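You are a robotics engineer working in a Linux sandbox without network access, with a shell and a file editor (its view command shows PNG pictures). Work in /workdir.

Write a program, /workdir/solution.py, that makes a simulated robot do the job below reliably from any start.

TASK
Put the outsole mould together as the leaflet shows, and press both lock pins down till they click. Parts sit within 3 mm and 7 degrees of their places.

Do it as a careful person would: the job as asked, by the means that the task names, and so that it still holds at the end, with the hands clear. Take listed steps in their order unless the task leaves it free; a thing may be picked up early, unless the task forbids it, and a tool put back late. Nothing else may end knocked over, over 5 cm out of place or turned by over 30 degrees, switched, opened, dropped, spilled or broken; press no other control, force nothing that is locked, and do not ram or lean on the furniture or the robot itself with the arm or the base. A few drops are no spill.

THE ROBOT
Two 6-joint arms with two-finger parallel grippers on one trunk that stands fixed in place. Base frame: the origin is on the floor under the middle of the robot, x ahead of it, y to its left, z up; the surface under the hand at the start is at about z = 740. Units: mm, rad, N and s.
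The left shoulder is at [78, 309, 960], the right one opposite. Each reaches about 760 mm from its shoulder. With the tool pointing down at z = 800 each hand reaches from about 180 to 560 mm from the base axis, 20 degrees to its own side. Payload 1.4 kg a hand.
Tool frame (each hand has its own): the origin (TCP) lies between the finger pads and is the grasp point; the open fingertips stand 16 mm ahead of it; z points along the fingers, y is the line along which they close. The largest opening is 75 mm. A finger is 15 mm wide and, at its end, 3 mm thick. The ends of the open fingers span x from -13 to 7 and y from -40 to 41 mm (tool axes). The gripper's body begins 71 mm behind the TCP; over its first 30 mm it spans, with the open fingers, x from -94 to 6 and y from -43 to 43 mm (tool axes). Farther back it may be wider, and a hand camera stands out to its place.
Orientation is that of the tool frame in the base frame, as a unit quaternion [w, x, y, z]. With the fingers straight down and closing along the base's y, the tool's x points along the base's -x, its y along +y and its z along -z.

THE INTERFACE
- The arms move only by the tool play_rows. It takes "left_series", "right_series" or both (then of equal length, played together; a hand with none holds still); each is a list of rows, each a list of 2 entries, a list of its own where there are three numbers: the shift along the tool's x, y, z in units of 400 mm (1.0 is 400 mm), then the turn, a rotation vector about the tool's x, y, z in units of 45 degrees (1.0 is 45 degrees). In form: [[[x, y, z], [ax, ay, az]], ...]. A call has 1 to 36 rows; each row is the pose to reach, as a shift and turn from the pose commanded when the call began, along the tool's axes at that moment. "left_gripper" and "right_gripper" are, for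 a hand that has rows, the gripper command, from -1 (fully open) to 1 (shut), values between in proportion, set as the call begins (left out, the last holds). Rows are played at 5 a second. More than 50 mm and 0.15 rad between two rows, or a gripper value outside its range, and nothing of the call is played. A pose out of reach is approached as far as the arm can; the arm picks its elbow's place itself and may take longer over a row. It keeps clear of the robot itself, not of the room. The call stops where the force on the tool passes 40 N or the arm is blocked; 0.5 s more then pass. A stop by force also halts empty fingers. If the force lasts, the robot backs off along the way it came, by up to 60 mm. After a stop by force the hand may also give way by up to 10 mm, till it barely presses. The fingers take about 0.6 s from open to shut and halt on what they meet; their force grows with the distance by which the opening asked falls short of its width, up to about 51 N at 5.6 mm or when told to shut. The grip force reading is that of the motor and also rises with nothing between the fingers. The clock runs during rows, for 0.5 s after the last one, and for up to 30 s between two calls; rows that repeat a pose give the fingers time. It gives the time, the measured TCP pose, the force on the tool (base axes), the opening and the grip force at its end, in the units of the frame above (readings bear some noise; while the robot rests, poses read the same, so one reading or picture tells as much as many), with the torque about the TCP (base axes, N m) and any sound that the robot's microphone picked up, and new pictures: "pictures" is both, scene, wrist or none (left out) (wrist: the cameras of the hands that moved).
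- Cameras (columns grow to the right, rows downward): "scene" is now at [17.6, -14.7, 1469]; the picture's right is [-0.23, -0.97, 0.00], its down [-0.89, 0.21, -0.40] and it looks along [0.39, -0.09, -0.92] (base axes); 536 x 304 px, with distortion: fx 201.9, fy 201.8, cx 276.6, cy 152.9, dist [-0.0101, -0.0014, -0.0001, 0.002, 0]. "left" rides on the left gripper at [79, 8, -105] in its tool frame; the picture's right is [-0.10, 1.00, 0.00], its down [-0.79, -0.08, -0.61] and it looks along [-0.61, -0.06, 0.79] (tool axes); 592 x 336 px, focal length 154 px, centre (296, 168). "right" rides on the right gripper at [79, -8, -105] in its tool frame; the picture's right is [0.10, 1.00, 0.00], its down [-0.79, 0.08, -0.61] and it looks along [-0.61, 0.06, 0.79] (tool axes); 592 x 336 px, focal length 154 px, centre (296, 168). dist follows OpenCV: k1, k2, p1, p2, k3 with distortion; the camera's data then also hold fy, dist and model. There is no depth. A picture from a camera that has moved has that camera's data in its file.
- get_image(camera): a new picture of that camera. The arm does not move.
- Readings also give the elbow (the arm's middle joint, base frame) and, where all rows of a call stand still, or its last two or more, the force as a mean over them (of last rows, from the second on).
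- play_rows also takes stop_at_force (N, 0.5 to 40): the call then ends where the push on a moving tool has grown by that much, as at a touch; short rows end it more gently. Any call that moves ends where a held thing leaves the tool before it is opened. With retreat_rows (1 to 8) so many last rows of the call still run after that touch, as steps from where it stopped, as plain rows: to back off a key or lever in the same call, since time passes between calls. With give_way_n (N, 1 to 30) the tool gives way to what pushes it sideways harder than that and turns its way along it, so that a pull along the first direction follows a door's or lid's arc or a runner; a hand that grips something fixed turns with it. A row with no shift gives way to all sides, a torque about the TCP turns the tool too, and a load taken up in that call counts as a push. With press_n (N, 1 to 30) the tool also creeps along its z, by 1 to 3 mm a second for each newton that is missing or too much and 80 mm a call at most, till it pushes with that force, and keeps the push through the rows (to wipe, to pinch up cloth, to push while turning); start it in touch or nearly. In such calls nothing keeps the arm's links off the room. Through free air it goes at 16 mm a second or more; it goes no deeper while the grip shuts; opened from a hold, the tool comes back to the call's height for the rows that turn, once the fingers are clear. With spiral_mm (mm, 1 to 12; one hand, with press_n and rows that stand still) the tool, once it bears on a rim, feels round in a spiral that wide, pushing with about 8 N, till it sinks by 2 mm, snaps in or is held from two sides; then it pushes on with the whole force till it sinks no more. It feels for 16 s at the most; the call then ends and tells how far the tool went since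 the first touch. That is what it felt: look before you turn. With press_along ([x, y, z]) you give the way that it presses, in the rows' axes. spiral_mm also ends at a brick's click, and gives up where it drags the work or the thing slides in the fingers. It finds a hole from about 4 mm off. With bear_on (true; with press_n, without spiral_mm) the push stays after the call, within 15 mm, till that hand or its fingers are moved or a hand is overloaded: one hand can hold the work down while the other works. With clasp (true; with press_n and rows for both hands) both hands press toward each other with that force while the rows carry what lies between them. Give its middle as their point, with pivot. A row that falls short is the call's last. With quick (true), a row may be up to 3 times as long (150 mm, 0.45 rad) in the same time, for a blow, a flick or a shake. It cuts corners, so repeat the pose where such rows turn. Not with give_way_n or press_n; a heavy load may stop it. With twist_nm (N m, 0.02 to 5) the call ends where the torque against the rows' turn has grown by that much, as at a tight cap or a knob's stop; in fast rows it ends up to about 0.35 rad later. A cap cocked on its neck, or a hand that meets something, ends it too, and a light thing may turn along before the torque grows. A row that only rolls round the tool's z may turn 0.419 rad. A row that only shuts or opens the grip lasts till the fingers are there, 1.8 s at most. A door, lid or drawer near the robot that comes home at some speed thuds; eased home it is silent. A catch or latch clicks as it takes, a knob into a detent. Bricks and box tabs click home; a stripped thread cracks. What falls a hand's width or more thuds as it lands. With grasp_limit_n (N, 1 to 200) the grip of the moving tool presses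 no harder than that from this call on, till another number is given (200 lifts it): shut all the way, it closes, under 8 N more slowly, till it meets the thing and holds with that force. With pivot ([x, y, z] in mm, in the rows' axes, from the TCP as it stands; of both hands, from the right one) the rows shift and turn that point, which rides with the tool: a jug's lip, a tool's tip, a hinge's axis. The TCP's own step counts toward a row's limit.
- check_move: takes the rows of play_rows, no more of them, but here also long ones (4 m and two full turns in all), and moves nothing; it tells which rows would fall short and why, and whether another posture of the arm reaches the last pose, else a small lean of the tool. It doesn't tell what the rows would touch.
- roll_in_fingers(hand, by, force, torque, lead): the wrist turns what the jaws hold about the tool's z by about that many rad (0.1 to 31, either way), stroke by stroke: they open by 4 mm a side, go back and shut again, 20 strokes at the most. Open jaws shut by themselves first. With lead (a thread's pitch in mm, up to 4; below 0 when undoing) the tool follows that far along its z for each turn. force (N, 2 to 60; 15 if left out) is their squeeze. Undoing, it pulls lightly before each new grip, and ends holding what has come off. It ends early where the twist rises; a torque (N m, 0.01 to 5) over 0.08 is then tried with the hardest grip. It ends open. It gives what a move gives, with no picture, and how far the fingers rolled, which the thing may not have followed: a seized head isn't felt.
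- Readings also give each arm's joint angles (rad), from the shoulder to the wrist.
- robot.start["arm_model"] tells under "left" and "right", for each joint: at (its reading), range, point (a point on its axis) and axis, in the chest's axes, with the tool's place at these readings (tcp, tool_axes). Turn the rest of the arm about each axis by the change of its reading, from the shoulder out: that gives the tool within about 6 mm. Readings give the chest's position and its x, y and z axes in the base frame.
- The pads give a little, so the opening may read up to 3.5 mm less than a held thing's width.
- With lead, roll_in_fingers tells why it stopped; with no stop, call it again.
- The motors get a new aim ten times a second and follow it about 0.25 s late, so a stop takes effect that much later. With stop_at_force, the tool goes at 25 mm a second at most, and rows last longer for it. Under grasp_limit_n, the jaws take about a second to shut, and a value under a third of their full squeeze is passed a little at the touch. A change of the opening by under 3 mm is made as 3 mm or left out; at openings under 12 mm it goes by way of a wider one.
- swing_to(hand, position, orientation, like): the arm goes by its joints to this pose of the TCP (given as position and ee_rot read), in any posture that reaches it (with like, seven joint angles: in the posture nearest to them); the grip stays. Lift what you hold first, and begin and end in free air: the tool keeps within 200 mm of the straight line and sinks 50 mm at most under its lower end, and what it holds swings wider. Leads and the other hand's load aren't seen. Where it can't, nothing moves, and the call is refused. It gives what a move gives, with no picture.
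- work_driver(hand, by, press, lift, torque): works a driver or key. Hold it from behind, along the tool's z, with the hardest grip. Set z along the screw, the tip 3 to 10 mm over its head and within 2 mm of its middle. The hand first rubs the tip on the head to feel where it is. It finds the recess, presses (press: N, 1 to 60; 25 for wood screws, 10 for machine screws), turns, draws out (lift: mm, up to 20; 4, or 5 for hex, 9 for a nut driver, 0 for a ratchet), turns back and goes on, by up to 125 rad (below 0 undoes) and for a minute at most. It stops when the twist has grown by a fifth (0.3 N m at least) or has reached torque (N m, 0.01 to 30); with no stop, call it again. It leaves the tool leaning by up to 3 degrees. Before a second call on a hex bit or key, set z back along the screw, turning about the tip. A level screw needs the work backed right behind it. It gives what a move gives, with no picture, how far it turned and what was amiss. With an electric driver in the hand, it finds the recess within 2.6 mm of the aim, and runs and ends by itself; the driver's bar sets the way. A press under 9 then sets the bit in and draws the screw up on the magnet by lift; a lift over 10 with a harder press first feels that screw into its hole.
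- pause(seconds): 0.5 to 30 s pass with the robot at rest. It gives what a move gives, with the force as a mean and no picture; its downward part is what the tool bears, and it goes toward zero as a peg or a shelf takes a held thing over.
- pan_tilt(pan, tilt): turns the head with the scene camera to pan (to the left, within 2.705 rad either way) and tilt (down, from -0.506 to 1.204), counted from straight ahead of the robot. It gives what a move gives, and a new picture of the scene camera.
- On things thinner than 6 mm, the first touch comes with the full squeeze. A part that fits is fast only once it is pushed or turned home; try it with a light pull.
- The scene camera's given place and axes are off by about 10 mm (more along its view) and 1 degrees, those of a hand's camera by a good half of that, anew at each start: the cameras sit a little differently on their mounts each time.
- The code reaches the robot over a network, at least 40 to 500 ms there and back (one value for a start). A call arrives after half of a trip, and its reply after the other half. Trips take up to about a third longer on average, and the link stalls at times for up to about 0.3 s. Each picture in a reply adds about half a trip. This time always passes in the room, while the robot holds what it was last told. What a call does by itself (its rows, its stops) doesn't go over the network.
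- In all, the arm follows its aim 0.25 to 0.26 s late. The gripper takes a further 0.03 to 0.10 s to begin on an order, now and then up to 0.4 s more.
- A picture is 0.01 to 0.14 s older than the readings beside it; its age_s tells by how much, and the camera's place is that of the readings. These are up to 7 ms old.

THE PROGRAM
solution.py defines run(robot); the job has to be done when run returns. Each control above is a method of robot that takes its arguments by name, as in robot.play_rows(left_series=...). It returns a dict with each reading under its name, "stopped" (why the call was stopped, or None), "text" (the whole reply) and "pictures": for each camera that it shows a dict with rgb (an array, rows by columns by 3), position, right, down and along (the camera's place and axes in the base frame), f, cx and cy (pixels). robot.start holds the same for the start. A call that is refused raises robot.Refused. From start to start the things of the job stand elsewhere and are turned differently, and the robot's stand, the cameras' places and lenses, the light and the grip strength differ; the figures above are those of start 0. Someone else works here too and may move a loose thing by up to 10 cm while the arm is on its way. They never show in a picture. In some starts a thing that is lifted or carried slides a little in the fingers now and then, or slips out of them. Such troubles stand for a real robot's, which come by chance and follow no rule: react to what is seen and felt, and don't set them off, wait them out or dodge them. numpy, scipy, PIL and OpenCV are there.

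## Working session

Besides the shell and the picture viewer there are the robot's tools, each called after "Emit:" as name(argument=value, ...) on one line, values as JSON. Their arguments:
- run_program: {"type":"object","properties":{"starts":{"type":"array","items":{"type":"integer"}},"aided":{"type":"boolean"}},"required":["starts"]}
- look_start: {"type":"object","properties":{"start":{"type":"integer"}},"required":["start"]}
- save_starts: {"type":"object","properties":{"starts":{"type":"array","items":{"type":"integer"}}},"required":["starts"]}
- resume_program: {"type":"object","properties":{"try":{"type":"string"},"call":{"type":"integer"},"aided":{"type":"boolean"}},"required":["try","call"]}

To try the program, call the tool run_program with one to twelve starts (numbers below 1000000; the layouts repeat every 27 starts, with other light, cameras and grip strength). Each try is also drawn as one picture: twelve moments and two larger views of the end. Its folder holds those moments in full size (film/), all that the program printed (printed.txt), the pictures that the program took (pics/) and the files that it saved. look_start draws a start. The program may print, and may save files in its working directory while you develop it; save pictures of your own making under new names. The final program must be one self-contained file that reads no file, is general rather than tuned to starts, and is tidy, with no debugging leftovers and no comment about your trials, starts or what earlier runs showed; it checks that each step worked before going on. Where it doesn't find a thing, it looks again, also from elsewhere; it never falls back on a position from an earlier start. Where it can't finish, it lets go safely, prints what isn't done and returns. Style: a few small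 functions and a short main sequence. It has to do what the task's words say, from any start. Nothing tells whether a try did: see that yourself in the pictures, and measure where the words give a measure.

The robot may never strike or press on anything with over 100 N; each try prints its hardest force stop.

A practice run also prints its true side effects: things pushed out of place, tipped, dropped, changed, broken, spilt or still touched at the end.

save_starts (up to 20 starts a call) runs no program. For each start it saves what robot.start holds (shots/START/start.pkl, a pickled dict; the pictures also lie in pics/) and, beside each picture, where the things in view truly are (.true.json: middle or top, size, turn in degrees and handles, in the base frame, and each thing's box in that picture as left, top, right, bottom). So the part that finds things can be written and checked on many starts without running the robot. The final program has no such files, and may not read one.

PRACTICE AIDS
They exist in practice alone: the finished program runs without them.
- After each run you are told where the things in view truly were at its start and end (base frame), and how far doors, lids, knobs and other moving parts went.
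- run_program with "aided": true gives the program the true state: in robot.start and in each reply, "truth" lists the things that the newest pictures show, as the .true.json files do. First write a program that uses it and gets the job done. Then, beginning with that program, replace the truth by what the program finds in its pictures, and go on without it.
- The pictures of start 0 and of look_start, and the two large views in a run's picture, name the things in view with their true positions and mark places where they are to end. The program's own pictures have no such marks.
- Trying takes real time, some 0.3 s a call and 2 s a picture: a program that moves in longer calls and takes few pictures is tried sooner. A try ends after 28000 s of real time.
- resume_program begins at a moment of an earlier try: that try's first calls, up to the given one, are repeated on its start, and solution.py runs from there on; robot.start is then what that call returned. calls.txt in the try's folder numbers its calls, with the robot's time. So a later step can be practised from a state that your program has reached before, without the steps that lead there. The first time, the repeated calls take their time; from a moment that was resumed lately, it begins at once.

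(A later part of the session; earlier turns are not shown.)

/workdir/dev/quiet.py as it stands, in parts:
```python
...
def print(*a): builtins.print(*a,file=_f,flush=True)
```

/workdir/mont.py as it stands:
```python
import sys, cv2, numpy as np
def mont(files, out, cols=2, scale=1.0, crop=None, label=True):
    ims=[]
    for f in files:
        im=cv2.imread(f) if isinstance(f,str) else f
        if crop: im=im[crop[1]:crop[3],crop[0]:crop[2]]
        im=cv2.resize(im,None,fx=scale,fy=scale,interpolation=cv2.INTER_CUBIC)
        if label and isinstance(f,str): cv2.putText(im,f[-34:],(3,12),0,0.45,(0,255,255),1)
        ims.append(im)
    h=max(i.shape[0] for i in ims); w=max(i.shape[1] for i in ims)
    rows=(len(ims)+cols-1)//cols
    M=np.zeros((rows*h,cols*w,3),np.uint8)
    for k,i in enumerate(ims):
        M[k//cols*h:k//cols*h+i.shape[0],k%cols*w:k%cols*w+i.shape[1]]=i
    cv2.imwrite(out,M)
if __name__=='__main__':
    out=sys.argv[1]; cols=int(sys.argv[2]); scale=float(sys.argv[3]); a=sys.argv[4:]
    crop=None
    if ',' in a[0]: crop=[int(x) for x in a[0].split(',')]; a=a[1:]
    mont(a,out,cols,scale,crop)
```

```bash
cd /workdir; cat dev/base1.py; cat dev/quiet.py; cat trk.py; cat cal1.py
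```

```text
import numpy as np, cv2, pickle, math
from scipy.spatial.transform import Rotation as Rot
np.set_printoptions(precision=1, suppress=True, linewidth=170)
def quatR(q): return Rot.from_quat([q[1],q[2],q[3],q[0]]).as_matrix()
def rv(v): return cv2.Rodrigues(np.asarray(v,float))[0]
def vr(R): return Rot.from_matrix(R).as_rotvec()
def Rx(a): c,s=math.cos(a),math.sin(a); return np.array([[1,0,0],[0,c,-s],[0,s,c]])
def Ry(a): c,s=math.cos(a),math.sin(a); return np.array([[c,0,s],[0,1,0],[-s,0,c]])
def Rz(a): c,s=math.cos(a),math.sin(a); return np.array([[c,-s,0],[s,c,0],[0,0,1]])
DOWN=np.diag([-1.,1,-1]); D=np.pi/180
def down(yaw=0,pitch=0,roll=0): return Rz(yaw*D)@Ry(-pitch*D)@Rx(roll*D)@DOWN
R0=np.array([[0,0,1],[0,1,0],[-1,0,0.]])
SIDE={'left':1,'right':-1}
LO=np.array([-2.5,-1.535,-1.535,-1.535,-1.535,-2.059]); HI=np.array([2.5,2.059,1.483,1.535,1.535,2.059])
def canon(h,j):
    m=-SIDE[h]; return np.array([m*j[0],j[1],j[3]-np.pi/2,j[4],-m*(j[5]-np.pi/2),m*j[6]])
def fk(h,q,full=False):
    p=np.array([60,300.*SIDE[h],960]); R=np.eye(3); A=[];P=[]
    for a,rot,k,link in zip(q,(Rz,Ry,Ry,Ry,Rz,Rx),(2,1,1,1,2,0),([20,0,0],[0,0,264],[245,0,60],[74,0,0],[35.3,0,0],[131,0,-44])):
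        A.append(R[:,k]);P.append(p); R=R@rot(a); p=p+R@link
    if full:
        A=np.array(A);P=np.array(P); return p,R@R0,np.vstack([np.cross(A,p-P).T,A.T]),P
    return p,R@R0
def ik(h,p,R,margin=0.02):
    w=p-R@[44,0,166.3]-[60,300.*SIDE[h],960]
    q1=math.atan2(w[1],w[0]); M=Rz(-q1)@R@R0.T
    q5=math.asin(np.clip(M[1,0],-1,1)); phi=math.atan2(-M[2,0],M[0,0]); q6=math.atan2(-M[1,2],M[1,1])
    r=math.hypot(w[0],w[1])-20-74*math.cos(phi); z=w[2]+74*math.sin(phi)
    b=math.hypot(245,60); c=(r*r+z*z-264**2-b*b)/(2*264*b)
    if abs(c)>1: return None
    e=math.acos(c); q2=math.atan2(r,z)-math.atan2(b*math.sin(e),264+b*c); q3=e-math.atan2(245,60)
    q=np.array([q1,q2,q3,phi-q2-q3,q5,q6])
    return q if (q>LO+margin).all() and (q<HI-margin).all() and e>0.25 else None
LOG=[]
class Arm:
    def __init__(s,robot,h):
        s.r=robot; s.h=h; s.take(robot.start); s.cp=s.p.copy(); s.cR=s.R.copy(); s.cq=ik(h,s.cp,s.cR)
    def take(s,o):
        s.o=o; s.p=np.array(o[s.h+'_position'],float); s.R=quatR(o[s.h+'_ee_rot']); s.q=canon(s.h,o[s.h+'_joint angles'])
    def play(s,poses,grip=None,pic=None,tag='',quiet=False,**kw):
        while len(poses)>36: s.play(poses[:36],grip,quiet=True); poses=poses[36:]
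        rows=[[list(s.cR.T@(p-s.cp)/400),list(vr(s.cR.T@R)/(np.pi/4))] for p,R in poses]
        a={s.h+'_series':rows}
        if grip is not None: a[s.h+'_gripper']=grip
        if pic: a['pictures']=pic
        o=s.r.play_rows(**a,**kw); s.take(o); s.cp,s.cR=poses[-1]; s.cq=ik(s.h,s.cp,s.cR,0)
        o['tag']=tag; o['hand']=s.h; o['cmd']=(s.cp.copy(),s.cR.copy()); o['cq']=s.cq; LOG.append(o)
        if not quiet: print(tag,s.h,'t',o['t'],'cmd',s.cp,'err',s.p-s.cp,'dq',None if s.cq is None else (s.q-s.cq)*1e3,'F',o[s.h+'_wrist_force'],'w',o[s.h+'_width'],o['stopped'])
        return o
    def goq(s,q,hold=0,step=30,astep=0.12,**kw):
        for n in range(1,200):
            P=[fk(s.h,s.cq+(q-s.cq)*k/n) for k in range(n+1)]
            if all(np.linalg.norm(a[0]-b[0])<step and np.linalg.norm(vr(a[1].T@b[1]))<astep for a,b in zip(P,P[1:])): break
        return s.play(P[1:]+P[-1:]*hold,**kw)
    def goj(s,p,R,**kw):
        q=ik(s.h,np.array(p,float),R)
        if q is None: print('unreachable',p,kw.get('tag')); return None
        return s.goq(q,**kw)
    def go(s,p=None,R=None,step=30,astep=0.12,hold=0,**kw):
        p=s.cp if p is None else np.array(p,float); R=s.cR if R is None else R
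        d=p-s.cp; w=vr(s.cR.T@R)
        n=int(max(1,math.ceil(np.linalg.norm(d)/step),math.ceil(np.linalg.norm(w)/astep)))
        P=[(s.cp+d*k/n,s.cR@rv(w*k/n)) for k in range(1,n+1)]
        if any(ik(s.h,*x) is None for x in P): print('unreachable line',p,kw.get('tag')); return None
        return s.play(P+P[-1:]*hold,**kw)
def save(robot):
    pickle.dump([dict(robot.start)]+LOG,open('log.pkl','wb'))

def run(robot):
    try: main(robot)
    finally:
        save(robot); import sys; sys.stdout=sys.__stdout__
import builtins
_f=open('out.txt','w')
def print(*a): builtins.print(*a,file=_f,flush=True)
exec(open('/workdir/dev/base1.py').read())
from mont import mont
from scipy.optimize import least_squares
def T(R=np.eye(3),p=(0,0,0)):
    M=np.eye(4); M[:3,:3]=R; M[:3,3]=p; return M
def inv(M): return T(M[:3,:3].T,-M[:3,:3].T@M[:3,3])
def ap(M,P): return np.asarray(P)@M[:3,:3].T+M[:3,3]
def ex(v): return T(rv(v[3:]),v[:3])
def lg(M): return np.r_[M[:3,3],vr(M[:3,:3])]
def camT(p):
    return T(Rot.from_matrix(np.array([p['right'],p['down'],p['along']]).T).as_matrix(),p['position'])
def px(p,X):
    k=p.get('k',np.zeros(6)); x=X[...,:2]/X[...,2:]; r=np.minimum((x*x).sum(-1,keepdims=True),6)
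    return x*(1+k[3]/100*r+k[4]/100*r*r)*p['f']*(1+k[0]/100)*[1,1+k[5]/100]+[p['cx']-.5+k[1],p['cy']-.5+k[2]]
def circle(x,y,r,n=16):
    a=np.arange(n)*2*np.pi/n; return np.c_[x+r*np.cos(a),y+r*np.sin(a)]
def rectl(a,b,step=6):
    c=np.array([[-a,-b],[a,-b],[a,b],[-a,b],[-a,-b]],float)
    return np.vstack([np.linspace(p,q,int(np.linalg.norm(q-p)/step)+1,endpoint=False) for p,q in zip(c,c[1:])])
def samp(img,q):
    q=q.astype(np.float32); return cv2.remap(img,q[...,0],q[...,1],cv2.INTER_CUBIC,borderMode=cv2.BORDER_REPLICATE)
def fingermask(pic):
    g=cv2.GaussianBlur(pic['rgb'].max(2),(0,0),1); m=np.zeros(g.shape,np.uint8)
    for poly in ([(243,135),(235,135),(165,190),(100,245),(100,336),(245,336)],[(326,138),(338,138),(440,215),(470,250),(470,336),(324,336)],[(100,215),(470,215),(470,336),(100,336)]):
        cv2.fillPoly(m,[np.array(poly)],1)
    return m
def search(img,u,n,rng,sig):
    s=np.arange(-rng-1,rng+1.01,.25)
    prof=samp(img,u[:,None]+n[:,None]*s[None,:,None])
    g=prof[:,6:]-prof[:,:-6]; s=s[3:-3]
    g=np.linalg.norm(g,axis=2) if g.ndim==3 else np.maximum(g,0)
    pk=(g[:,1:-1]>=g[:,2:])&(g[:,1:-1]>g[:,:-2])
    sc=pk*g[:,1:-1]*np.exp(-.5*(s[1:-1]/sig)**2); k=sc.argmax(1)+1; i=np.arange(len(k))
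    a,b,c=g[i,k-1],g[i,k],g[i,k+1]
    return s[k]+.25*np.clip(.5*(a-c)/np.minimum(a-2*b+c,-1e-6),-1,1), b*(sc.max(1)>0)
def draw(pic,us,scale=2,gain=1.4,cols=((0,0,255),(0,255,0),(255,0,255))):
    im=cv2.resize(np.clip(pic['rgb'][...,::-1]*gain,0,255).astype(np.uint8),None,fx=scale,fy=scale,interpolation=cv2.INTER_CUBIC)
    for u,c in zip(us,cols):
        for x,y in u:
            if abs(x)<2000 and abs(y)<2000: cv2.circle(im,(int(((x+.5)*scale-.5)*16),int(((y+.5)*scale-.5)*16)),10,c,-1,cv2.LINE_AA,4)
    return im
from fitbase import *
np.set_printoptions(precision=2)
out=[x for x in pickle.load(open('v/basefit.pkl','rb')) if x[0]['tag']=='base']
def mount(h):
    s=SIDE[h]; al=np.array([-.609,-.060*s,.791]); r=np.array([-.098*s,.995,0]); 
    return T(Rot.from_matrix(np.array([r,np.cross(al,r),al]).T).as_matrix(),[79.4,7.8*s,-105.4])
def grav(h,q):
    p,R,Jc,P=fk(h,q,True); com=[(P[1]+P[2])/2,(P[2]+P[3])/2,(P[3]+P[4])/2,P[4],p+R@[-35,0,-90]]
    m=[1.47,.98,.47,.4,.8]; tau=np.zeros(6)
    for j in range(1,6):
        tau[j]=sum(m[k]*9.81e-3*np.cross(com[k]-P[j],[0,0,-1])@Jc[3:,j] for k in range(j-1,5))
    return tau
def pred(o,th):
    h=o['hand']; q=canon(h,o[h+'_joint angles']); 
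    qt=q+th[:6]*D+th[6:12]*D*grav(h,q)+th[18:24]*D*np.tanh((q-o['cq'])*300)
    return T(*fk(h,qt)[::-1])@mount(h)@ex(th[12:18]*[1,1,1,D,D,D])
if __name__=='__main__':
  par=par0.copy(); B=T(Rz(-np.pi/2),[450,0,765]); S={}
  Ms={id(o):M for o,M,g,n in out if g>.7}
  for it in range(3):
    # dims
    views=[]
    for o,*_ in out:
        if id(o) in Ms:
            pic=o['pictures'][o['hand']]; M,m,r=fit(pic,Ms[id(o)],par,(3,2,2)); Ms[id(o)]=M; views.append((o,pic,m))
    def f(v):
        P=model(np.r_[150,v[:8]])[0]
        return np.concatenate([resid(dict(pic,f=pic['f']*(1+v[8+(o['hand']=='left')]/100)),ex(v[10+6*i:16+6*i]*[1,1,1,.01,.01,.01])@Ms[id(o)],P,m) for i,(o,pic,m) in enumerate(views)])
    r=least_squares(f,np.r_[par[1:],0,0,np.zeros(6*len(views))],loss='cauchy',f_scale=.4,max_nfev=6)
    par[1:]=r.x[:8]; print('dims',par,'df%',r.x[8:10],'med',np.median(np.abs(r.fun)))
    for h in SIDE:
        data=[]
        for o,pic,m in views:
            if o['hand']==h:
                M,m,r=fit(pic,Ms[id(o)],par,(2,2)); data.append((o,M))
        sig=np.r_[[2]*6,[.01,.3,.5,1,1,1],[5]*3,[.7]*3,[.5]*6,[5]*3]
        def f(th,raw=False):
            Bk=T(p=th[24:27])@B
            e=np.array([lg(inv(pred(o,th))@Bk@inv(M)) for o,M in data])/[1,1,1,D,D,D]
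            return e if raw else np.r_[(e/[1,1,1,.3,.3,.3]).ravel(),th/sig]
        r=least_squares(f,np.zeros(27),loss='soft_l1'); th=r.x; e=f(th,True)
        print(h,len(data),'off',th[:6],'comp',th[6:12],'\n mount',th[12:18],'back',th[18:24],'base',th[24:],'\n res med',np.median(np.abs(e),0),'max',np.abs(e).max(0))
        for o,*_ in out:
            if o['hand']==h and id(o) not in Ms: Ms[id(o)]=fit(o['pictures'][h],inv(pred(o,th))@T(p=th[24:27])@B,par,(5,3,2))[0]
        S[h]=th
  pickle.dump((S,par),open('v/cal1.pkl','wb'))
```

View /workdir/start0/pics/000_scene.png

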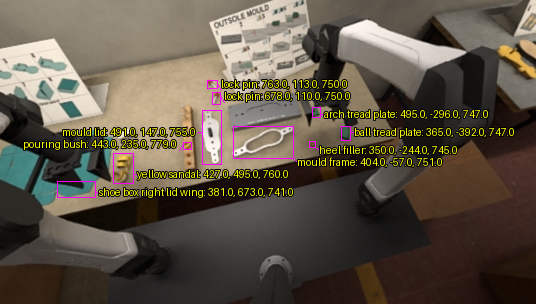

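```bash
cd /workdir; cat mont.py rect.py pl.py fitbase.py cal2.py cal3.py; python3 -c "
import json
d=json.load(open('shots/7/pics/000_scene.true.json'))
print(json.dumps(d)[:6000])
"; ls shots/7/pics; ls runs/006_start7 runs/006_start7/film
```

```text
import sys, cv2, numpy as np
def mont(files, out, cols=2, scale=1.0, crop=None, label=True):
    ims=[]
    for f in files:
        im=cv2.imread(f) if isinstance(f,str) else f
        if crop: im=im[crop[1]:crop[3],crop[0]:crop[2]]
        im=cv2.resize(im,None,fx=scale,fy=scale,interpolation=cv2.INTER_CUBIC)
        if label and isinstance(f,str): cv2.putText(im,f[-34:],(3,12),0,0.45,(0,255,255),1)
        ims.append(im)
    h=max(i.shape[0] for i in ims); w=max(i.shape[1] for i in ims)
    rows=(len(ims)+cols-1)//cols
    M=np.zeros((rows*h,cols*w,3),np.uint8)
    for k,i in enumerate(ims):
        M[k//cols*h:k//cols*h+i.shape[0],k%cols*w:k%cols*w+i.shape[1]]=i
    cv2.imwrite(out,M)
if __name__=='__main__':
    out=sys.argv[1]; cols=int(sys.argv[2]); scale=float(sys.argv[3]); a=sys.argv[4:]
    crop=None
    if ',' in a[0]: crop=[int(x) for x in a[0].split(',')]; a=a[1:]
    mont(a,out,cols,scale,crop)
import pickle,numpy as np,cv2
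from scipy.spatial.transform import Rotation as Rot
def proj(pic,P):
    d=np.asarray(P,float)-pic['position']
    z=d@pic['along']; x=d@pic['right']/z; y=d@pic['down']/z
    if 'dist' in pic:
        k1,k2,p1,p2,k3=pic['dist']; r=x*x+y*y; k=1+k1*r+k2*r*r+k3*r**3
        x,y=x*k+2*p1*x*y+p2*(r+2*x*x), y*k+p1*(r+2*y*y)+2*p2*x*y
    return np.stack([pic['cx']+pic['f']*x,pic['cy']+pic.get('fy',pic['f'])*y],-1)
def rect(pic,O,U,V,w,h,res):
    u,v=np.meshgrid((np.arange(int(w*res))+.5)/res-w/2,(np.arange(int(h*res))+.5)/res-h/2)
    P=np.array(O)+u[...,None]*np.array(U)+v[...,None]*np.array(V)
    q=(proj(pic,P)-0.5).astype(np.float32)
    return cv2.remap(pic['rgb'][...,::-1].copy(),q[...,0],q[...,1],cv2.INTER_LANCZOS4)
import numpy as np,cv2
def plot(series,w=420,h=320,title=''):
    im=np.full((h,w,3),255,np.uint8); A=np.vstack(series); lo,hi=A.min(0),A.max(0); d=np.maximum(hi-lo,1e-9)
    cols=[(200,0,0),(0,0,220),(0,150,0),(0,0,0),(200,0,200),(0,160,200)]
    for k,s in enumerate(series):
        p=((np.array(s)-lo)/d*[w-40,-(h-40)]+[30,h-20]).astype(int)
        cv2.polylines(im,[p.reshape(-1,1,2)],False,cols[k%6],1,cv2.LINE_AA)
        for x in p: cv2.circle(im,tuple(map(int,x)),2,cols[k%6],-1)
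    cv2.putText(im,f'{title} x {lo[0]:.1f}..{hi[0]:.1f} y {lo[1]:.1f}..{hi[1]:.1f}',(3,12),0,.45,(0,0,0),1)
    return im
from trk import *
import sys
L=pickle.load(open('runs/006_start7/log.pkl','rb'))
V=[o for o in L if o.get('pictures') and o.get('tag') in('base','stamp','frame','lid','arch','rack2')]
par0=np.array([150,60,95,121,5.3,4.3,-10,6.3,4.])
def model(par):
    a,b,g,l,rg,rl,sx,rs,dp=par
    loops=[(rectl(150,60)*[a/150,b/60],0),(circle(g,0,rg),0),(circle(-g,0,rg),0),(circle(l,0,rl),0),(circle(-l,0,rl),0),(circle(sx,0,rs),-dp)]
    P=[];Tn=[];K=[]
    for k,(c,z) in enumerate(loops):
        d=np.roll(c,-1,0)-np.roll(c,1,0); P.append(np.c_[c,np.full(len(c),z)]); Tn.append(np.c_[d/np.linalg.norm(d,axis=1)[:,None],np.zeros(len(c))]); K+= [k]*len(c)
    return np.vstack(P),np.vstack(Tn),np.array(K)
def measure(pic,M,par,rng,sig):
    P,Tn,K=model(par); X=ap(M,P); u=px(pic,X); t=px(pic,ap(M,P+Tn*.1))-u; n=np.c_[t[:,1],-t[:,0]]/np.linalg.norm(t,axis=1)[:,None]
    ok=(X[:,2]>20)&(u[:,0]>4)&(u[:,0]<588)&(u[:,1]>4)&(u[:,1]<330)
    ok[ok]&=fingermask(pic)[u[ok,1].astype(int),u[ok,0].astype(int)]==0
    if ok.sum()<20: return None
    rgb=cv2.GaussianBlur(pic['rgb'].astype(np.float32),(0,0),.5)+8
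    blue=(rgb[...,2]-rgb[...,0])/rgb.sum(2)*4; lum=np.sqrt(rgb.mean(2))/5
    idx=np.where(ok)[0]; u=u[ok]; n=n[ok]; K=K[ok]
    d1,s1=search(blue,u,n,rng,sig); d2,s2=search(lum,u,-n,rng,sig)
    d=np.where(K==0,d1,-d2); s=np.where(K==0,s1,s2)
    return idx,u+n*d[:,None],n,np.clip(s/.1,0,1)*(s>.04)
def resid(pic,M,P,m): return ((px(pic,ap(M,P[m[0]]))-m[1])*m[2]).sum(1)*m[3]
def fit(pic,M0,par,sched=(14,10,7,5,3,2,2)):
    M=M0; P=model(par)[0]
    for rng in sched:
        m=measure(pic,M,par,rng,rng*.7)
        if m is None: return None
        f=lambda v:np.r_[resid(pic,ex(v)@M,P,m),lg(ex(v)@M@inv(M0))/[8,8,8,.04,.04,.04]*.5]
        r=least_squares(f,np.zeros(6),loss='cauchy',f_scale=max(.4,rng/6),x_scale=[1,1,1,.01,.01,.01],max_nfev=10); M=ex(r.x)@M
    return M,m,r
if __name__=='__main__':
    B=T(Rz(-np.pi/2),[450,0,765]); out=[]; ims=[]
    for o in V:
        pic=o['pictures'][o['hand']]; M0=inv(camT(pic))@B
        r=fit(pic,M0,par0)
        if r is None: continue
        M,m,r=r; e=resid(pic,M,model(par0)[0],m); good=((np.abs(e)<.7)&(m[3]>0)).mean()
        v=lg(B@inv(M)@inv(camT(pic))@T(p=pic['position'])); v[:3]=(B@inv(M))[:3,3]-pic['position']
        print(o['hand'],o['tag'],len(e),round(good,2),v[:3],v[3:]/D)
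        out.append((o,M,good,len(e))); ims.append(draw(pic,[px(pic,ap(M,model(par0)[0][m[0]]))],1)[:220,60:-60])
    pickle.dump(out,open('v/basefit.pkl','wb')); mont(ims[::3],'v/a.png',4)
from cal1 import *
import fitbase
S,par=pickle.load(open('v/cal1.pkl','rb')); B=T(Rz(-np.pi/2),[450,0,765])
O=pickle.load(open('v/cal2.pkl','rb'))[0]
def measure(pic,M,par,rng,sig):
    P,Tn,K=model(par); X=ap(M,P); u=px(pic,X); t=px(pic,ap(M,P+Tn*.1))-u; n=np.c_[t[:,1],-t[:,0]]/np.linalg.norm(t,axis=1)[:,None]
    ok=(X[:,2]>20)&(u[:,0]>4)&(u[:,0]<588)&(u[:,1]>4)&(u[:,1]<330)&(K<5)
    ok[ok]&=fingermask(pic)[u[ok,1].astype(int),u[ok,0].astype(int)]==0
    rgb=(cv2.GaussianBlur((pic['rgb']/255.).astype(np.float32)**GAM,(0,0),.5))*2
    idx=np.where(ok)[0]; u=u[ok]; n=n[ok]; K=K[ok]
    d,s=search(rgb,u,n,rng,sig)
    return idx,u+n*d[:,None],n,np.clip(s/.1,0,1)*(s>.04)
fitbase.measure=measure
for GAM in (1,):
  for free in (0,1):
    Kk={h:np.zeros(6) for h in SIDE}; Ms={id(o):o['M'] for o in O}
    for it in range(2):
        views=[]
        for o in O:
            pic=o['pictures'][o['hand']]; pic['k']=Kk[o['hand']]; M,m,r=fit(pic,Ms[id(o)],par,(2,2)); Ms[id(o)]=M; views.append((o,pic,m))
        KK=model(par)[2]
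        def f(v):
            P=model(np.r_[150,v[:8]])[0]
            return np.concatenate([resid(dict(pic,k=free*(v[8:14] if o['hand']=='left' else v[14:20])),ex(v[22+6*i:28+6*i]*[1,1,1,.01,.01,.01])@Ms[id(o)],P,m)+m[3]*np.where(KK[m[0]]==0,v[20],v[21]) for i,(o,pic,m) in enumerate(views)])
        r=least_squares(f,np.r_[par[1:],Kk['left'],Kk['right'],np.zeros(2+6*len(views))],loss='cauchy',f_scale=.4,max_nfev=8)
        par[1:6]=r.x[:5]; Kk={'left':r.x[8:14]*free,'right':r.x[14:20]*free}; print('dims',par,Kk,r.x[20:22],'med',np.median(np.abs(r.fun)),r.cost)
        for i,(o,pic,m) in enumerate(views): Ms[id(o)]=ex(r.x[22+6*i:28+6*i]*[1,1,1,.01,.01,.01])@Ms[id(o)]
ims=[]
for o in (O[14],O[5],O[22],O[30]):
    pic=o['pictures'][o['hand']]; u=px(pic,ap(Ms[id(o)],[100*(1 if o['hand']=='right' else -1),0,0])).astype(int); x=max(u[0]-50,0); y=max(u[1]-35,0)
    ims.append(cv2.resize(np.clip(pic['rgb'][y:y+70,x:x+100,::-1]*1.6,0,255).astype(np.uint8),None,fx=8,fy=8,interpolation=cv2.INTER_NEAREST))
mont(ims,'v/a.png',2)
from cal1 import *
O,par,Kk=pickle.load(open('v/cal2.pkl','rb')); B=T(Rz(-np.pi/2),[450,0,765])
for h in SIDE:
  data=[o for o in O if o['hand']==h]
  for name,sig in [('full',np.r_[[2]*6,[.01,.3,.5,1,1,1],[5]*3,[.7]*3,[.5]*6,[5]*3]),('nobl',np.r_[[2]*6,[.01,.3,.5,1,1,1],[5]*3,[.7]*3,[.001]*6,[5]*3]),('nocomp',np.r_[[2]*6,[.001]*6,[5]*3,[.7]*3,[.001]*6,[5]*3])]:
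    def f(th,raw=False):
        Bk=T(p=th[24:27])@B
        e=np.array([lg(inv(mount(h))@T()@inv(inv(mount(h)))@inv(pred(o,th))@Bk@inv(o['M'])) for o in data])
        e2=np.array([lg(mount(h)@ex(x)@inv(mount(h))) for x in e])/[1,1,1,D,D,D]
        return e2 if raw else np.r_[(e2/[.7,.7,.7,.3,.3,.3]).ravel(),th/sig]
    r=least_squares(f,np.zeros(27),loss='soft_l1'); th=r.x; e=f(th,True)
    print(h,name,len(data),'off',th[:6],'comp',th[6:12],'\n mount',th[12:18],'back',th[18:24],'base',th[24:],'\n res(tool frame) med',np.median(np.abs(e),0),'max',np.abs(e).max(0))
{"time_s": 0.0, "things": [{"name": "heel tread plate", "centre": [669.0, -284.0, 752.0], "size": [45.0, 44.0, 24.0], "yaw": 30.0, "tilt": 0, "foot_top_z": [740.0, 764.0], "box": [367, 101, 381, 113]}, {"name": "arch tread plate", "centre": [520.0, -224.0, 747.0], "size": [37.0, 50.0, 14.0], "yaw": 39.0, "tilt": 0, "foot_top_z": [740.0, 754.0]}, {"name": "ball tread plate", "centre": [259.0, -228.0, 747.0], "size": [34.0, 59.0, 14.0], "yaw": 128.0, "tilt": 0, "foot_top_z": [740.0, 754.0], "box": [354, 200, 375, 220]}, {"name": "toe tread plate", "centre": [436.0, -351.0, 747.0], "size": [33.0, 58.0, 14.0], "yaw": 121.0, "tilt": 0, "foot_top_z": [740.0, 754.0], "box": [392, 154, 409, 169]}, {"name": "size stamp", "centre": [424.0, -213.0, 750.0], "size": [12.0, 12.0, 21.0], "yaw": 156.0, "tilt": 0, "foot_top_z": [740.0, 761.0]}, {"name": "heel filler", "centre": [331.0, -248.0, 745.0], "size": [24.0, 24.0, 10.0], "yaw": 0.0, "tilt": 0, "foot_top_z": [740.0, 750.0], "box": [366, 185, 374, 192]}, {"name": "mould frame", "centre": [290.0, 19.0, 751.0], "size": [264.0, 75.0, 22.0], "yaw": 66.0, "tilt": 0, "foot_top_z": [740.0, 762.0], "box": [251, 167, 324, 214]}, {"name": "mould lid", "centre": [375.0, 240.0, 755.0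], "size": [264.0, 75.0, 30.0], "yaw": 2.0, "tilt": 0, "foot_top_z": [740.0, 770.0], "box": [213, 138, 238, 196]}, {"name": "guide pin", "centre": [517.0, 335.0, 782.0], "size": [10.0, 10.0, 56.0], "yaw": -90.0, "tilt": 0, "foot_top_z": [754.0, 810.0], "box": [203, 112, 209, 120]}, {"name": "air vent", "centre": [303.0, 335.0, 776.0], "size": [13.0, 13.0, 20.0], "yaw": -90.0, "tilt": 0, "foot_top_z": [767.0, 786.0]}, {"name": "guide pin", "centre": [477.0, 335.0, 782.0], "size": [10.0, 10.0, 56.0], "yaw": -90.0, "tilt": 0, "foot_top_z": [754.0, 810.0], "box": [201, 121, 206, 129]}, {"name": "air vent", "centre": [269.0, 335.0, 776.0], "size": [13.0, 13.0, 20.0], "yaw": -90.0, "tilt": 0, "foot_top_z": [767.0, 786.0]}, {"name": "pouring bush", "centre": [343.0, 335.0, 779.0], "size": [24.0, 24.0, 26.0], "yaw": -90.0, "tilt": 0, "foot_top_z": [767.0, 792.0], "box": [188, 155, 197, 164]}, {"name": "lock pin", "centre": [406.0, 454.0, 750.0], "size": [20.0, 20.0, 60.0], "yaw": -96.0, "tilt": 90, "foot_top_z": [737.0, 763.0], "box": [162, 138, 173, 153]}, {"name": "lock pin", "centre": [553.0, 418.0, 750.0], "size": [20.0, 20.0, 60.0], "yaw": -57.0, "tilt": 90, "foot_top_z": [738.0, 762.0], "box": [188, 108, 196, 120]}, {"name": "mould leaflet", "centre": [654.0, 56.0, 873.0], "size": [420.0, 193.0, 265.0], "yaw": -86.0, "tilt": 0, "foot_top_z": [740.0, 1005.0], "box": [223, 32, 358, 125]}]}
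000_left.json
000_left.png
000_left.true.json
000_right.json
000_right.png
000_right.true.json
000_scene.json
000_scene.png
000_scene.true.json
runs/006_start7:
calls.txt
film
film.png
log.pkl
pics
printed.txt
solution.py

runs/006_start7/film:
00_0s.png
01_13s.png
02_39s.png
03_69s.png
04_86s.png
05_117s.png
06_141s.png
07_180s.png
08_218s.png
09_272s.png
10_321s.png
11_395s.png
```

```bash
cd /workdir; python3 -c "
from trk import *
L=pickle.load(open('runs/006_start7/log.pkl','rb'))
V=[o for o in L if o.get('pictures') and o.get('tag')]
for i,o in enumerate(V): print(i,o['tag'],o['hand'],list(o['pictures']),np.round(o[o['hand']+'_position']),end=' | ')
ims=[np.clip(o['pictures'][o['hand']]['rgb'][...,::-1]*1.3,0,255).astype(np.uint8) for o in V if o['tag'] in('heel','arch','stamp','toe','filler','ball','frame') and o['hand'] in o['pictures']]
print(len(ims))
mont(ims[::3][:12],'v/a.png',3)
ims=[np.clip(o['pictures'][o['hand']]['rgb'][...,::-1]*1.3,0,255).astype(np.uint8) for o in V if o['tag'] in('lid','rack','rack2','lock') and o['hand'] in o['pictures']]
print(len(ims))
mont(ims[::2][:12],'v/b.png',3)
"; cat runs/006_start7/solution.py | sed -n '60,140p'
```

```text
0 base right ['right'] [434. -56. 823.] | 1 base right ['right'] [459.  25. 870.] | 2 base right ['right'] [ 446. -127.  880.] | 3 base right ['right'] [ 384. -100.  870.] | 4 base right ['right'] [439. -29. 832.] | 5 base right ['right'] [426. -44. 862.] | 6 base right ['right'] [456. -72. 863.] | 7 base right ['right'] [445. -68. 880.] | 8 base right ['right'] [418. -78. 830.] | 9 base right ['right'] [445.  -4. 864.] | 10 base right ['right'] [ 430. -120.  872.] | 11 base right ['right'] [430.  20. 890.] | 12 base right ['right'] [ 458. -119.  881.] | 13 base right ['right'] [382. -36. 824.] | 14 base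 right ['right'] [453. -66. 823.] | 15 base right ['right'] [393. -30. 885.] | 16 base right ['right'] [397.   6. 863.] | 17 base right ['right'] [406. -82. 868.] | 18 base right ['right'] [432. 117. 823.] | 19 base right ['right'] [455. -92. 816.] | 20 base right ['right'] [434.  -2. 832.] | 21 base right ['right'] [429. -78. 878.] | 22 base left ['left'] [395. 119. 879.] | 23 base left ['left'] [413. 101. 823.] | 24 base left ['left'] [440.  90. 828.] | 25 base left ['left'] [463.  90. 854.] | 26 base left ['left'] [422.  65. 888.] | 27 base left ['left'] [431. -98. 901.] | 28 base left ['left'] [456.  21. 811.] | 29 base left ['left'] [447.   8. 875.] | 30 base left ['left'] [396. -26. 874.] | 31 base left ['left'] [390.  59. 834.] | 32 base left ['left'] [451.  75. 864.] | 33 base left ['left'] [382.  56. 873.] | 34 base left ['left'] [389. -66. 870.] | 35 base left ['left'] [403.  56. 893.] | 36 base left ['left'] [380.  20. 826.] | 37 base left ['left'] [419. -27. 840.] | 38 base left ['left'] [384. -77. 887.] | 39 base left ['left'] [447. -30. 860.] | 40 base left ['left'] [449.  64. 869.] | 41 base left ['left'] [396.  66. 819.] | 42 base left ['left'] [460.  54. 895.] | 43 base left ['left'] [449.  74. 896.] | 44 heel right ['right'] [ 664. -286.  805.] | 45 heel right ['right'] [ 660. -286.  781.] | 46 heel right ['right'] [ 667. -286.  850.] | 47 arch right ['right'] [ 546. -222.  795.] | 48 arch right ['right'] [ 520. -226.  794.] | 49 arch right ['right'] [ 520. -200.  804.] | 50 arch right ['right'] [ 528. -248.  801.] | 51 arch right ['right'] [ 540. -221.  850.] | 52 stamp right ['right'] [ 449. -208.  796.] | 53 stamp right ['right'] [ 425. -213.  796.] | 54 stamp right ['right'] [ 422. -189.  802.] | 55 stamp right ['right'] [ 434. -235.  800.] | 56 stamp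 right ['right'] [ 443. -210.  852.] | 57 toe right ['right'] [ 460. -353.  803.] | 58 toe right ['right'] [ 437. -350.  797.] | 59 toe right ['right'] [ 442. -327.  802.] | 60 toe right ['right'] [ 436. -376.  801.] | 61 toe right ['right'] [ 457. -354.  852.] | 62 filler right ['right'] [ 357. -244.  798.] | 63 filler right ['right'] [ 331. -248.  798.] | 64 filler right ['right'] [ 330. -224.  800.] | 65 filler right ['right'] [ 339. -272.  800.] | 66 filler right ['right'] [ 352. -244.  854.] | 67 ball right ['right'] [ 285. -220.  805.] | 68 ball right ['right'] [ 268. -225.  801.] | 69 ball right ['right'] [ 263. -200.  800.] | 70 ball right ['right'] [ 278. -248.  797.] | 71 ball right ['right'] [ 299. -216.  850.] | 72 frame right ['right'] [314.  40. 781.] | 73 frame right ['right'] [298.  22. 777.] | 74 frame right ['right'] [280.  39. 784.] | 75 frame right ['right'] [318.   9. 780.] | 76 frame right ['right'] [319.  40. 826.] | 77 lid left ['left'] [398. 238. 839.] | 78 lid left ['left'] [375. 242. 835.] | 79 lid left ['left'] [382. 263. 835.] | 80 lid left ['left'] [373. 216. 835.] | 81 lid left ['left'] [396. 236. 889.] | 82 rack left ['left'] [326. 339. 833.] | 83 rack left ['left'] [302. 335. 835.] | 84 rack left ['left'] [299. 359. 835.] | 85 rack left ['left'] [307. 311. 835.] | 86 rack left ['left'] [322. 339. 890.] | 87 rack2 left ['left'] [513. 340. 838.] | 88 rack2 left ['left'] [490. 338. 829.] | 89 rack2 left ['left'] [493. 359. 838.] | 90 rack2 left ['left'] [497. 311. 837.] | 91 rack2 left ['left'] [512. 335. 886.] | 92 lock left ['left'] [433. 466. 808.] | 93 lock left ['left'] [407. 454. 798.] | 94 lock left ['left'] [398. 477. 803.] | 95 lock left ['left'] [421. 433. 802.] | 96 lock left ['left'] [425. 463. 851.] | 33
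20
        p=s.cp if p is None else np.array(p,float); R=s.cR if R is None else R
        d=p-s.cp; w=vr(s.cR.T@R)
        n=int(max(1,math.ceil(np.linalg.norm(d)/step),math.ceil(np.linalg.norm(w)/astep)))
        P=[(s.cp+d*k/n,s.cR@rv(w*k/n)) for k in range(1,n+1)]
        if any(ik(s.h,*x) is None for x in P): print('unreachable line',p,kw.get('tag')); return None
        return s.play(P+P[-1:]*hold,**kw)
def save(robot):
    pickle.dump([dict(robot.start)]+LOG,open('log.pkl','wb'))
def run(robot):
    L=Arm(robot,'left'); R=Arm(robot,'right')
    L.goj([200,480,980],down(50)); R.goj([200,-480,980],down(-50))
    for pan,tilt in [(0,0.95),(0.4,0.9),(-0.4,0.9)]: LOG.append(robot.pan_tilt(pan=pan,tilt=tilt))
    rng=np.random.default_rng(0)
    B=np.array([450,0,770.])
    for A in (R,L):
        rad=-SIDE[A.h]*37
        A.goj([380,0,930],down(rad,15))
        n=0
        while n<22:
            p=B+[rng.uniform(-70,15),rng.uniform(-130,130),rng.uniform(45,130)]
            yaw=rad+rng.uniform(-110,110); pitch=rng.uniform(-15,35)
            if abs(yaw)>115: continue
            q=ik(A.h,p,down(yaw,pitch),0.1)
            if q is None: continue
            m=fk(A.h,(q+A.cq)/2)
            if m[0][2]<815 or m[0][0]>480: continue
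            A.goq(q,hold=2,pic='wrist',tag=f'base'); n+=1
        A.go(A.cp+[-60,0,70])
        A.goj([200,480*SIDE[A.h],980],down(50*SIDE[A.h]))
    things={'right':[('heel',669,-284),('arch',520,-224),('stamp',424,-213),('toe',436,-351),('filler',331,-248),('ball',259,-228),('frame',290,19)],
            'left':[('lid',375,240),('rack',300,335),('rack2',490,335),('lock',406,454)]}
    for A in (R,L):
        for name,x,y in things[A.h]:
            rad=math.degrees(math.atan2(y-300*SIDE[A.h],x-60))
            for dy,pitch,z in [(0,0,800),(0,35,800),(80,-10,800),(-80,-10,800),(0,10,860)]:
                if name in('rack','rack2','lid'): z+=35
                for pt in (pitch,pitch+15,pitch+30):
                    Rt=down(rad+dy,pt); p=np.array([x,y,z])+Rz((rad+dy)*D)@[25 if pt<20 else 0,0,0]
                    if pt<50 and ik(A.h,p,Rt,0.05) is not None:
                        A.goj(p,Rt,hold=2,pic='wrist',tag=name); break
        A.goj([200,480*SIDE[A.h],980],down(50*SIDE[A.h]))
    save(robot)
```

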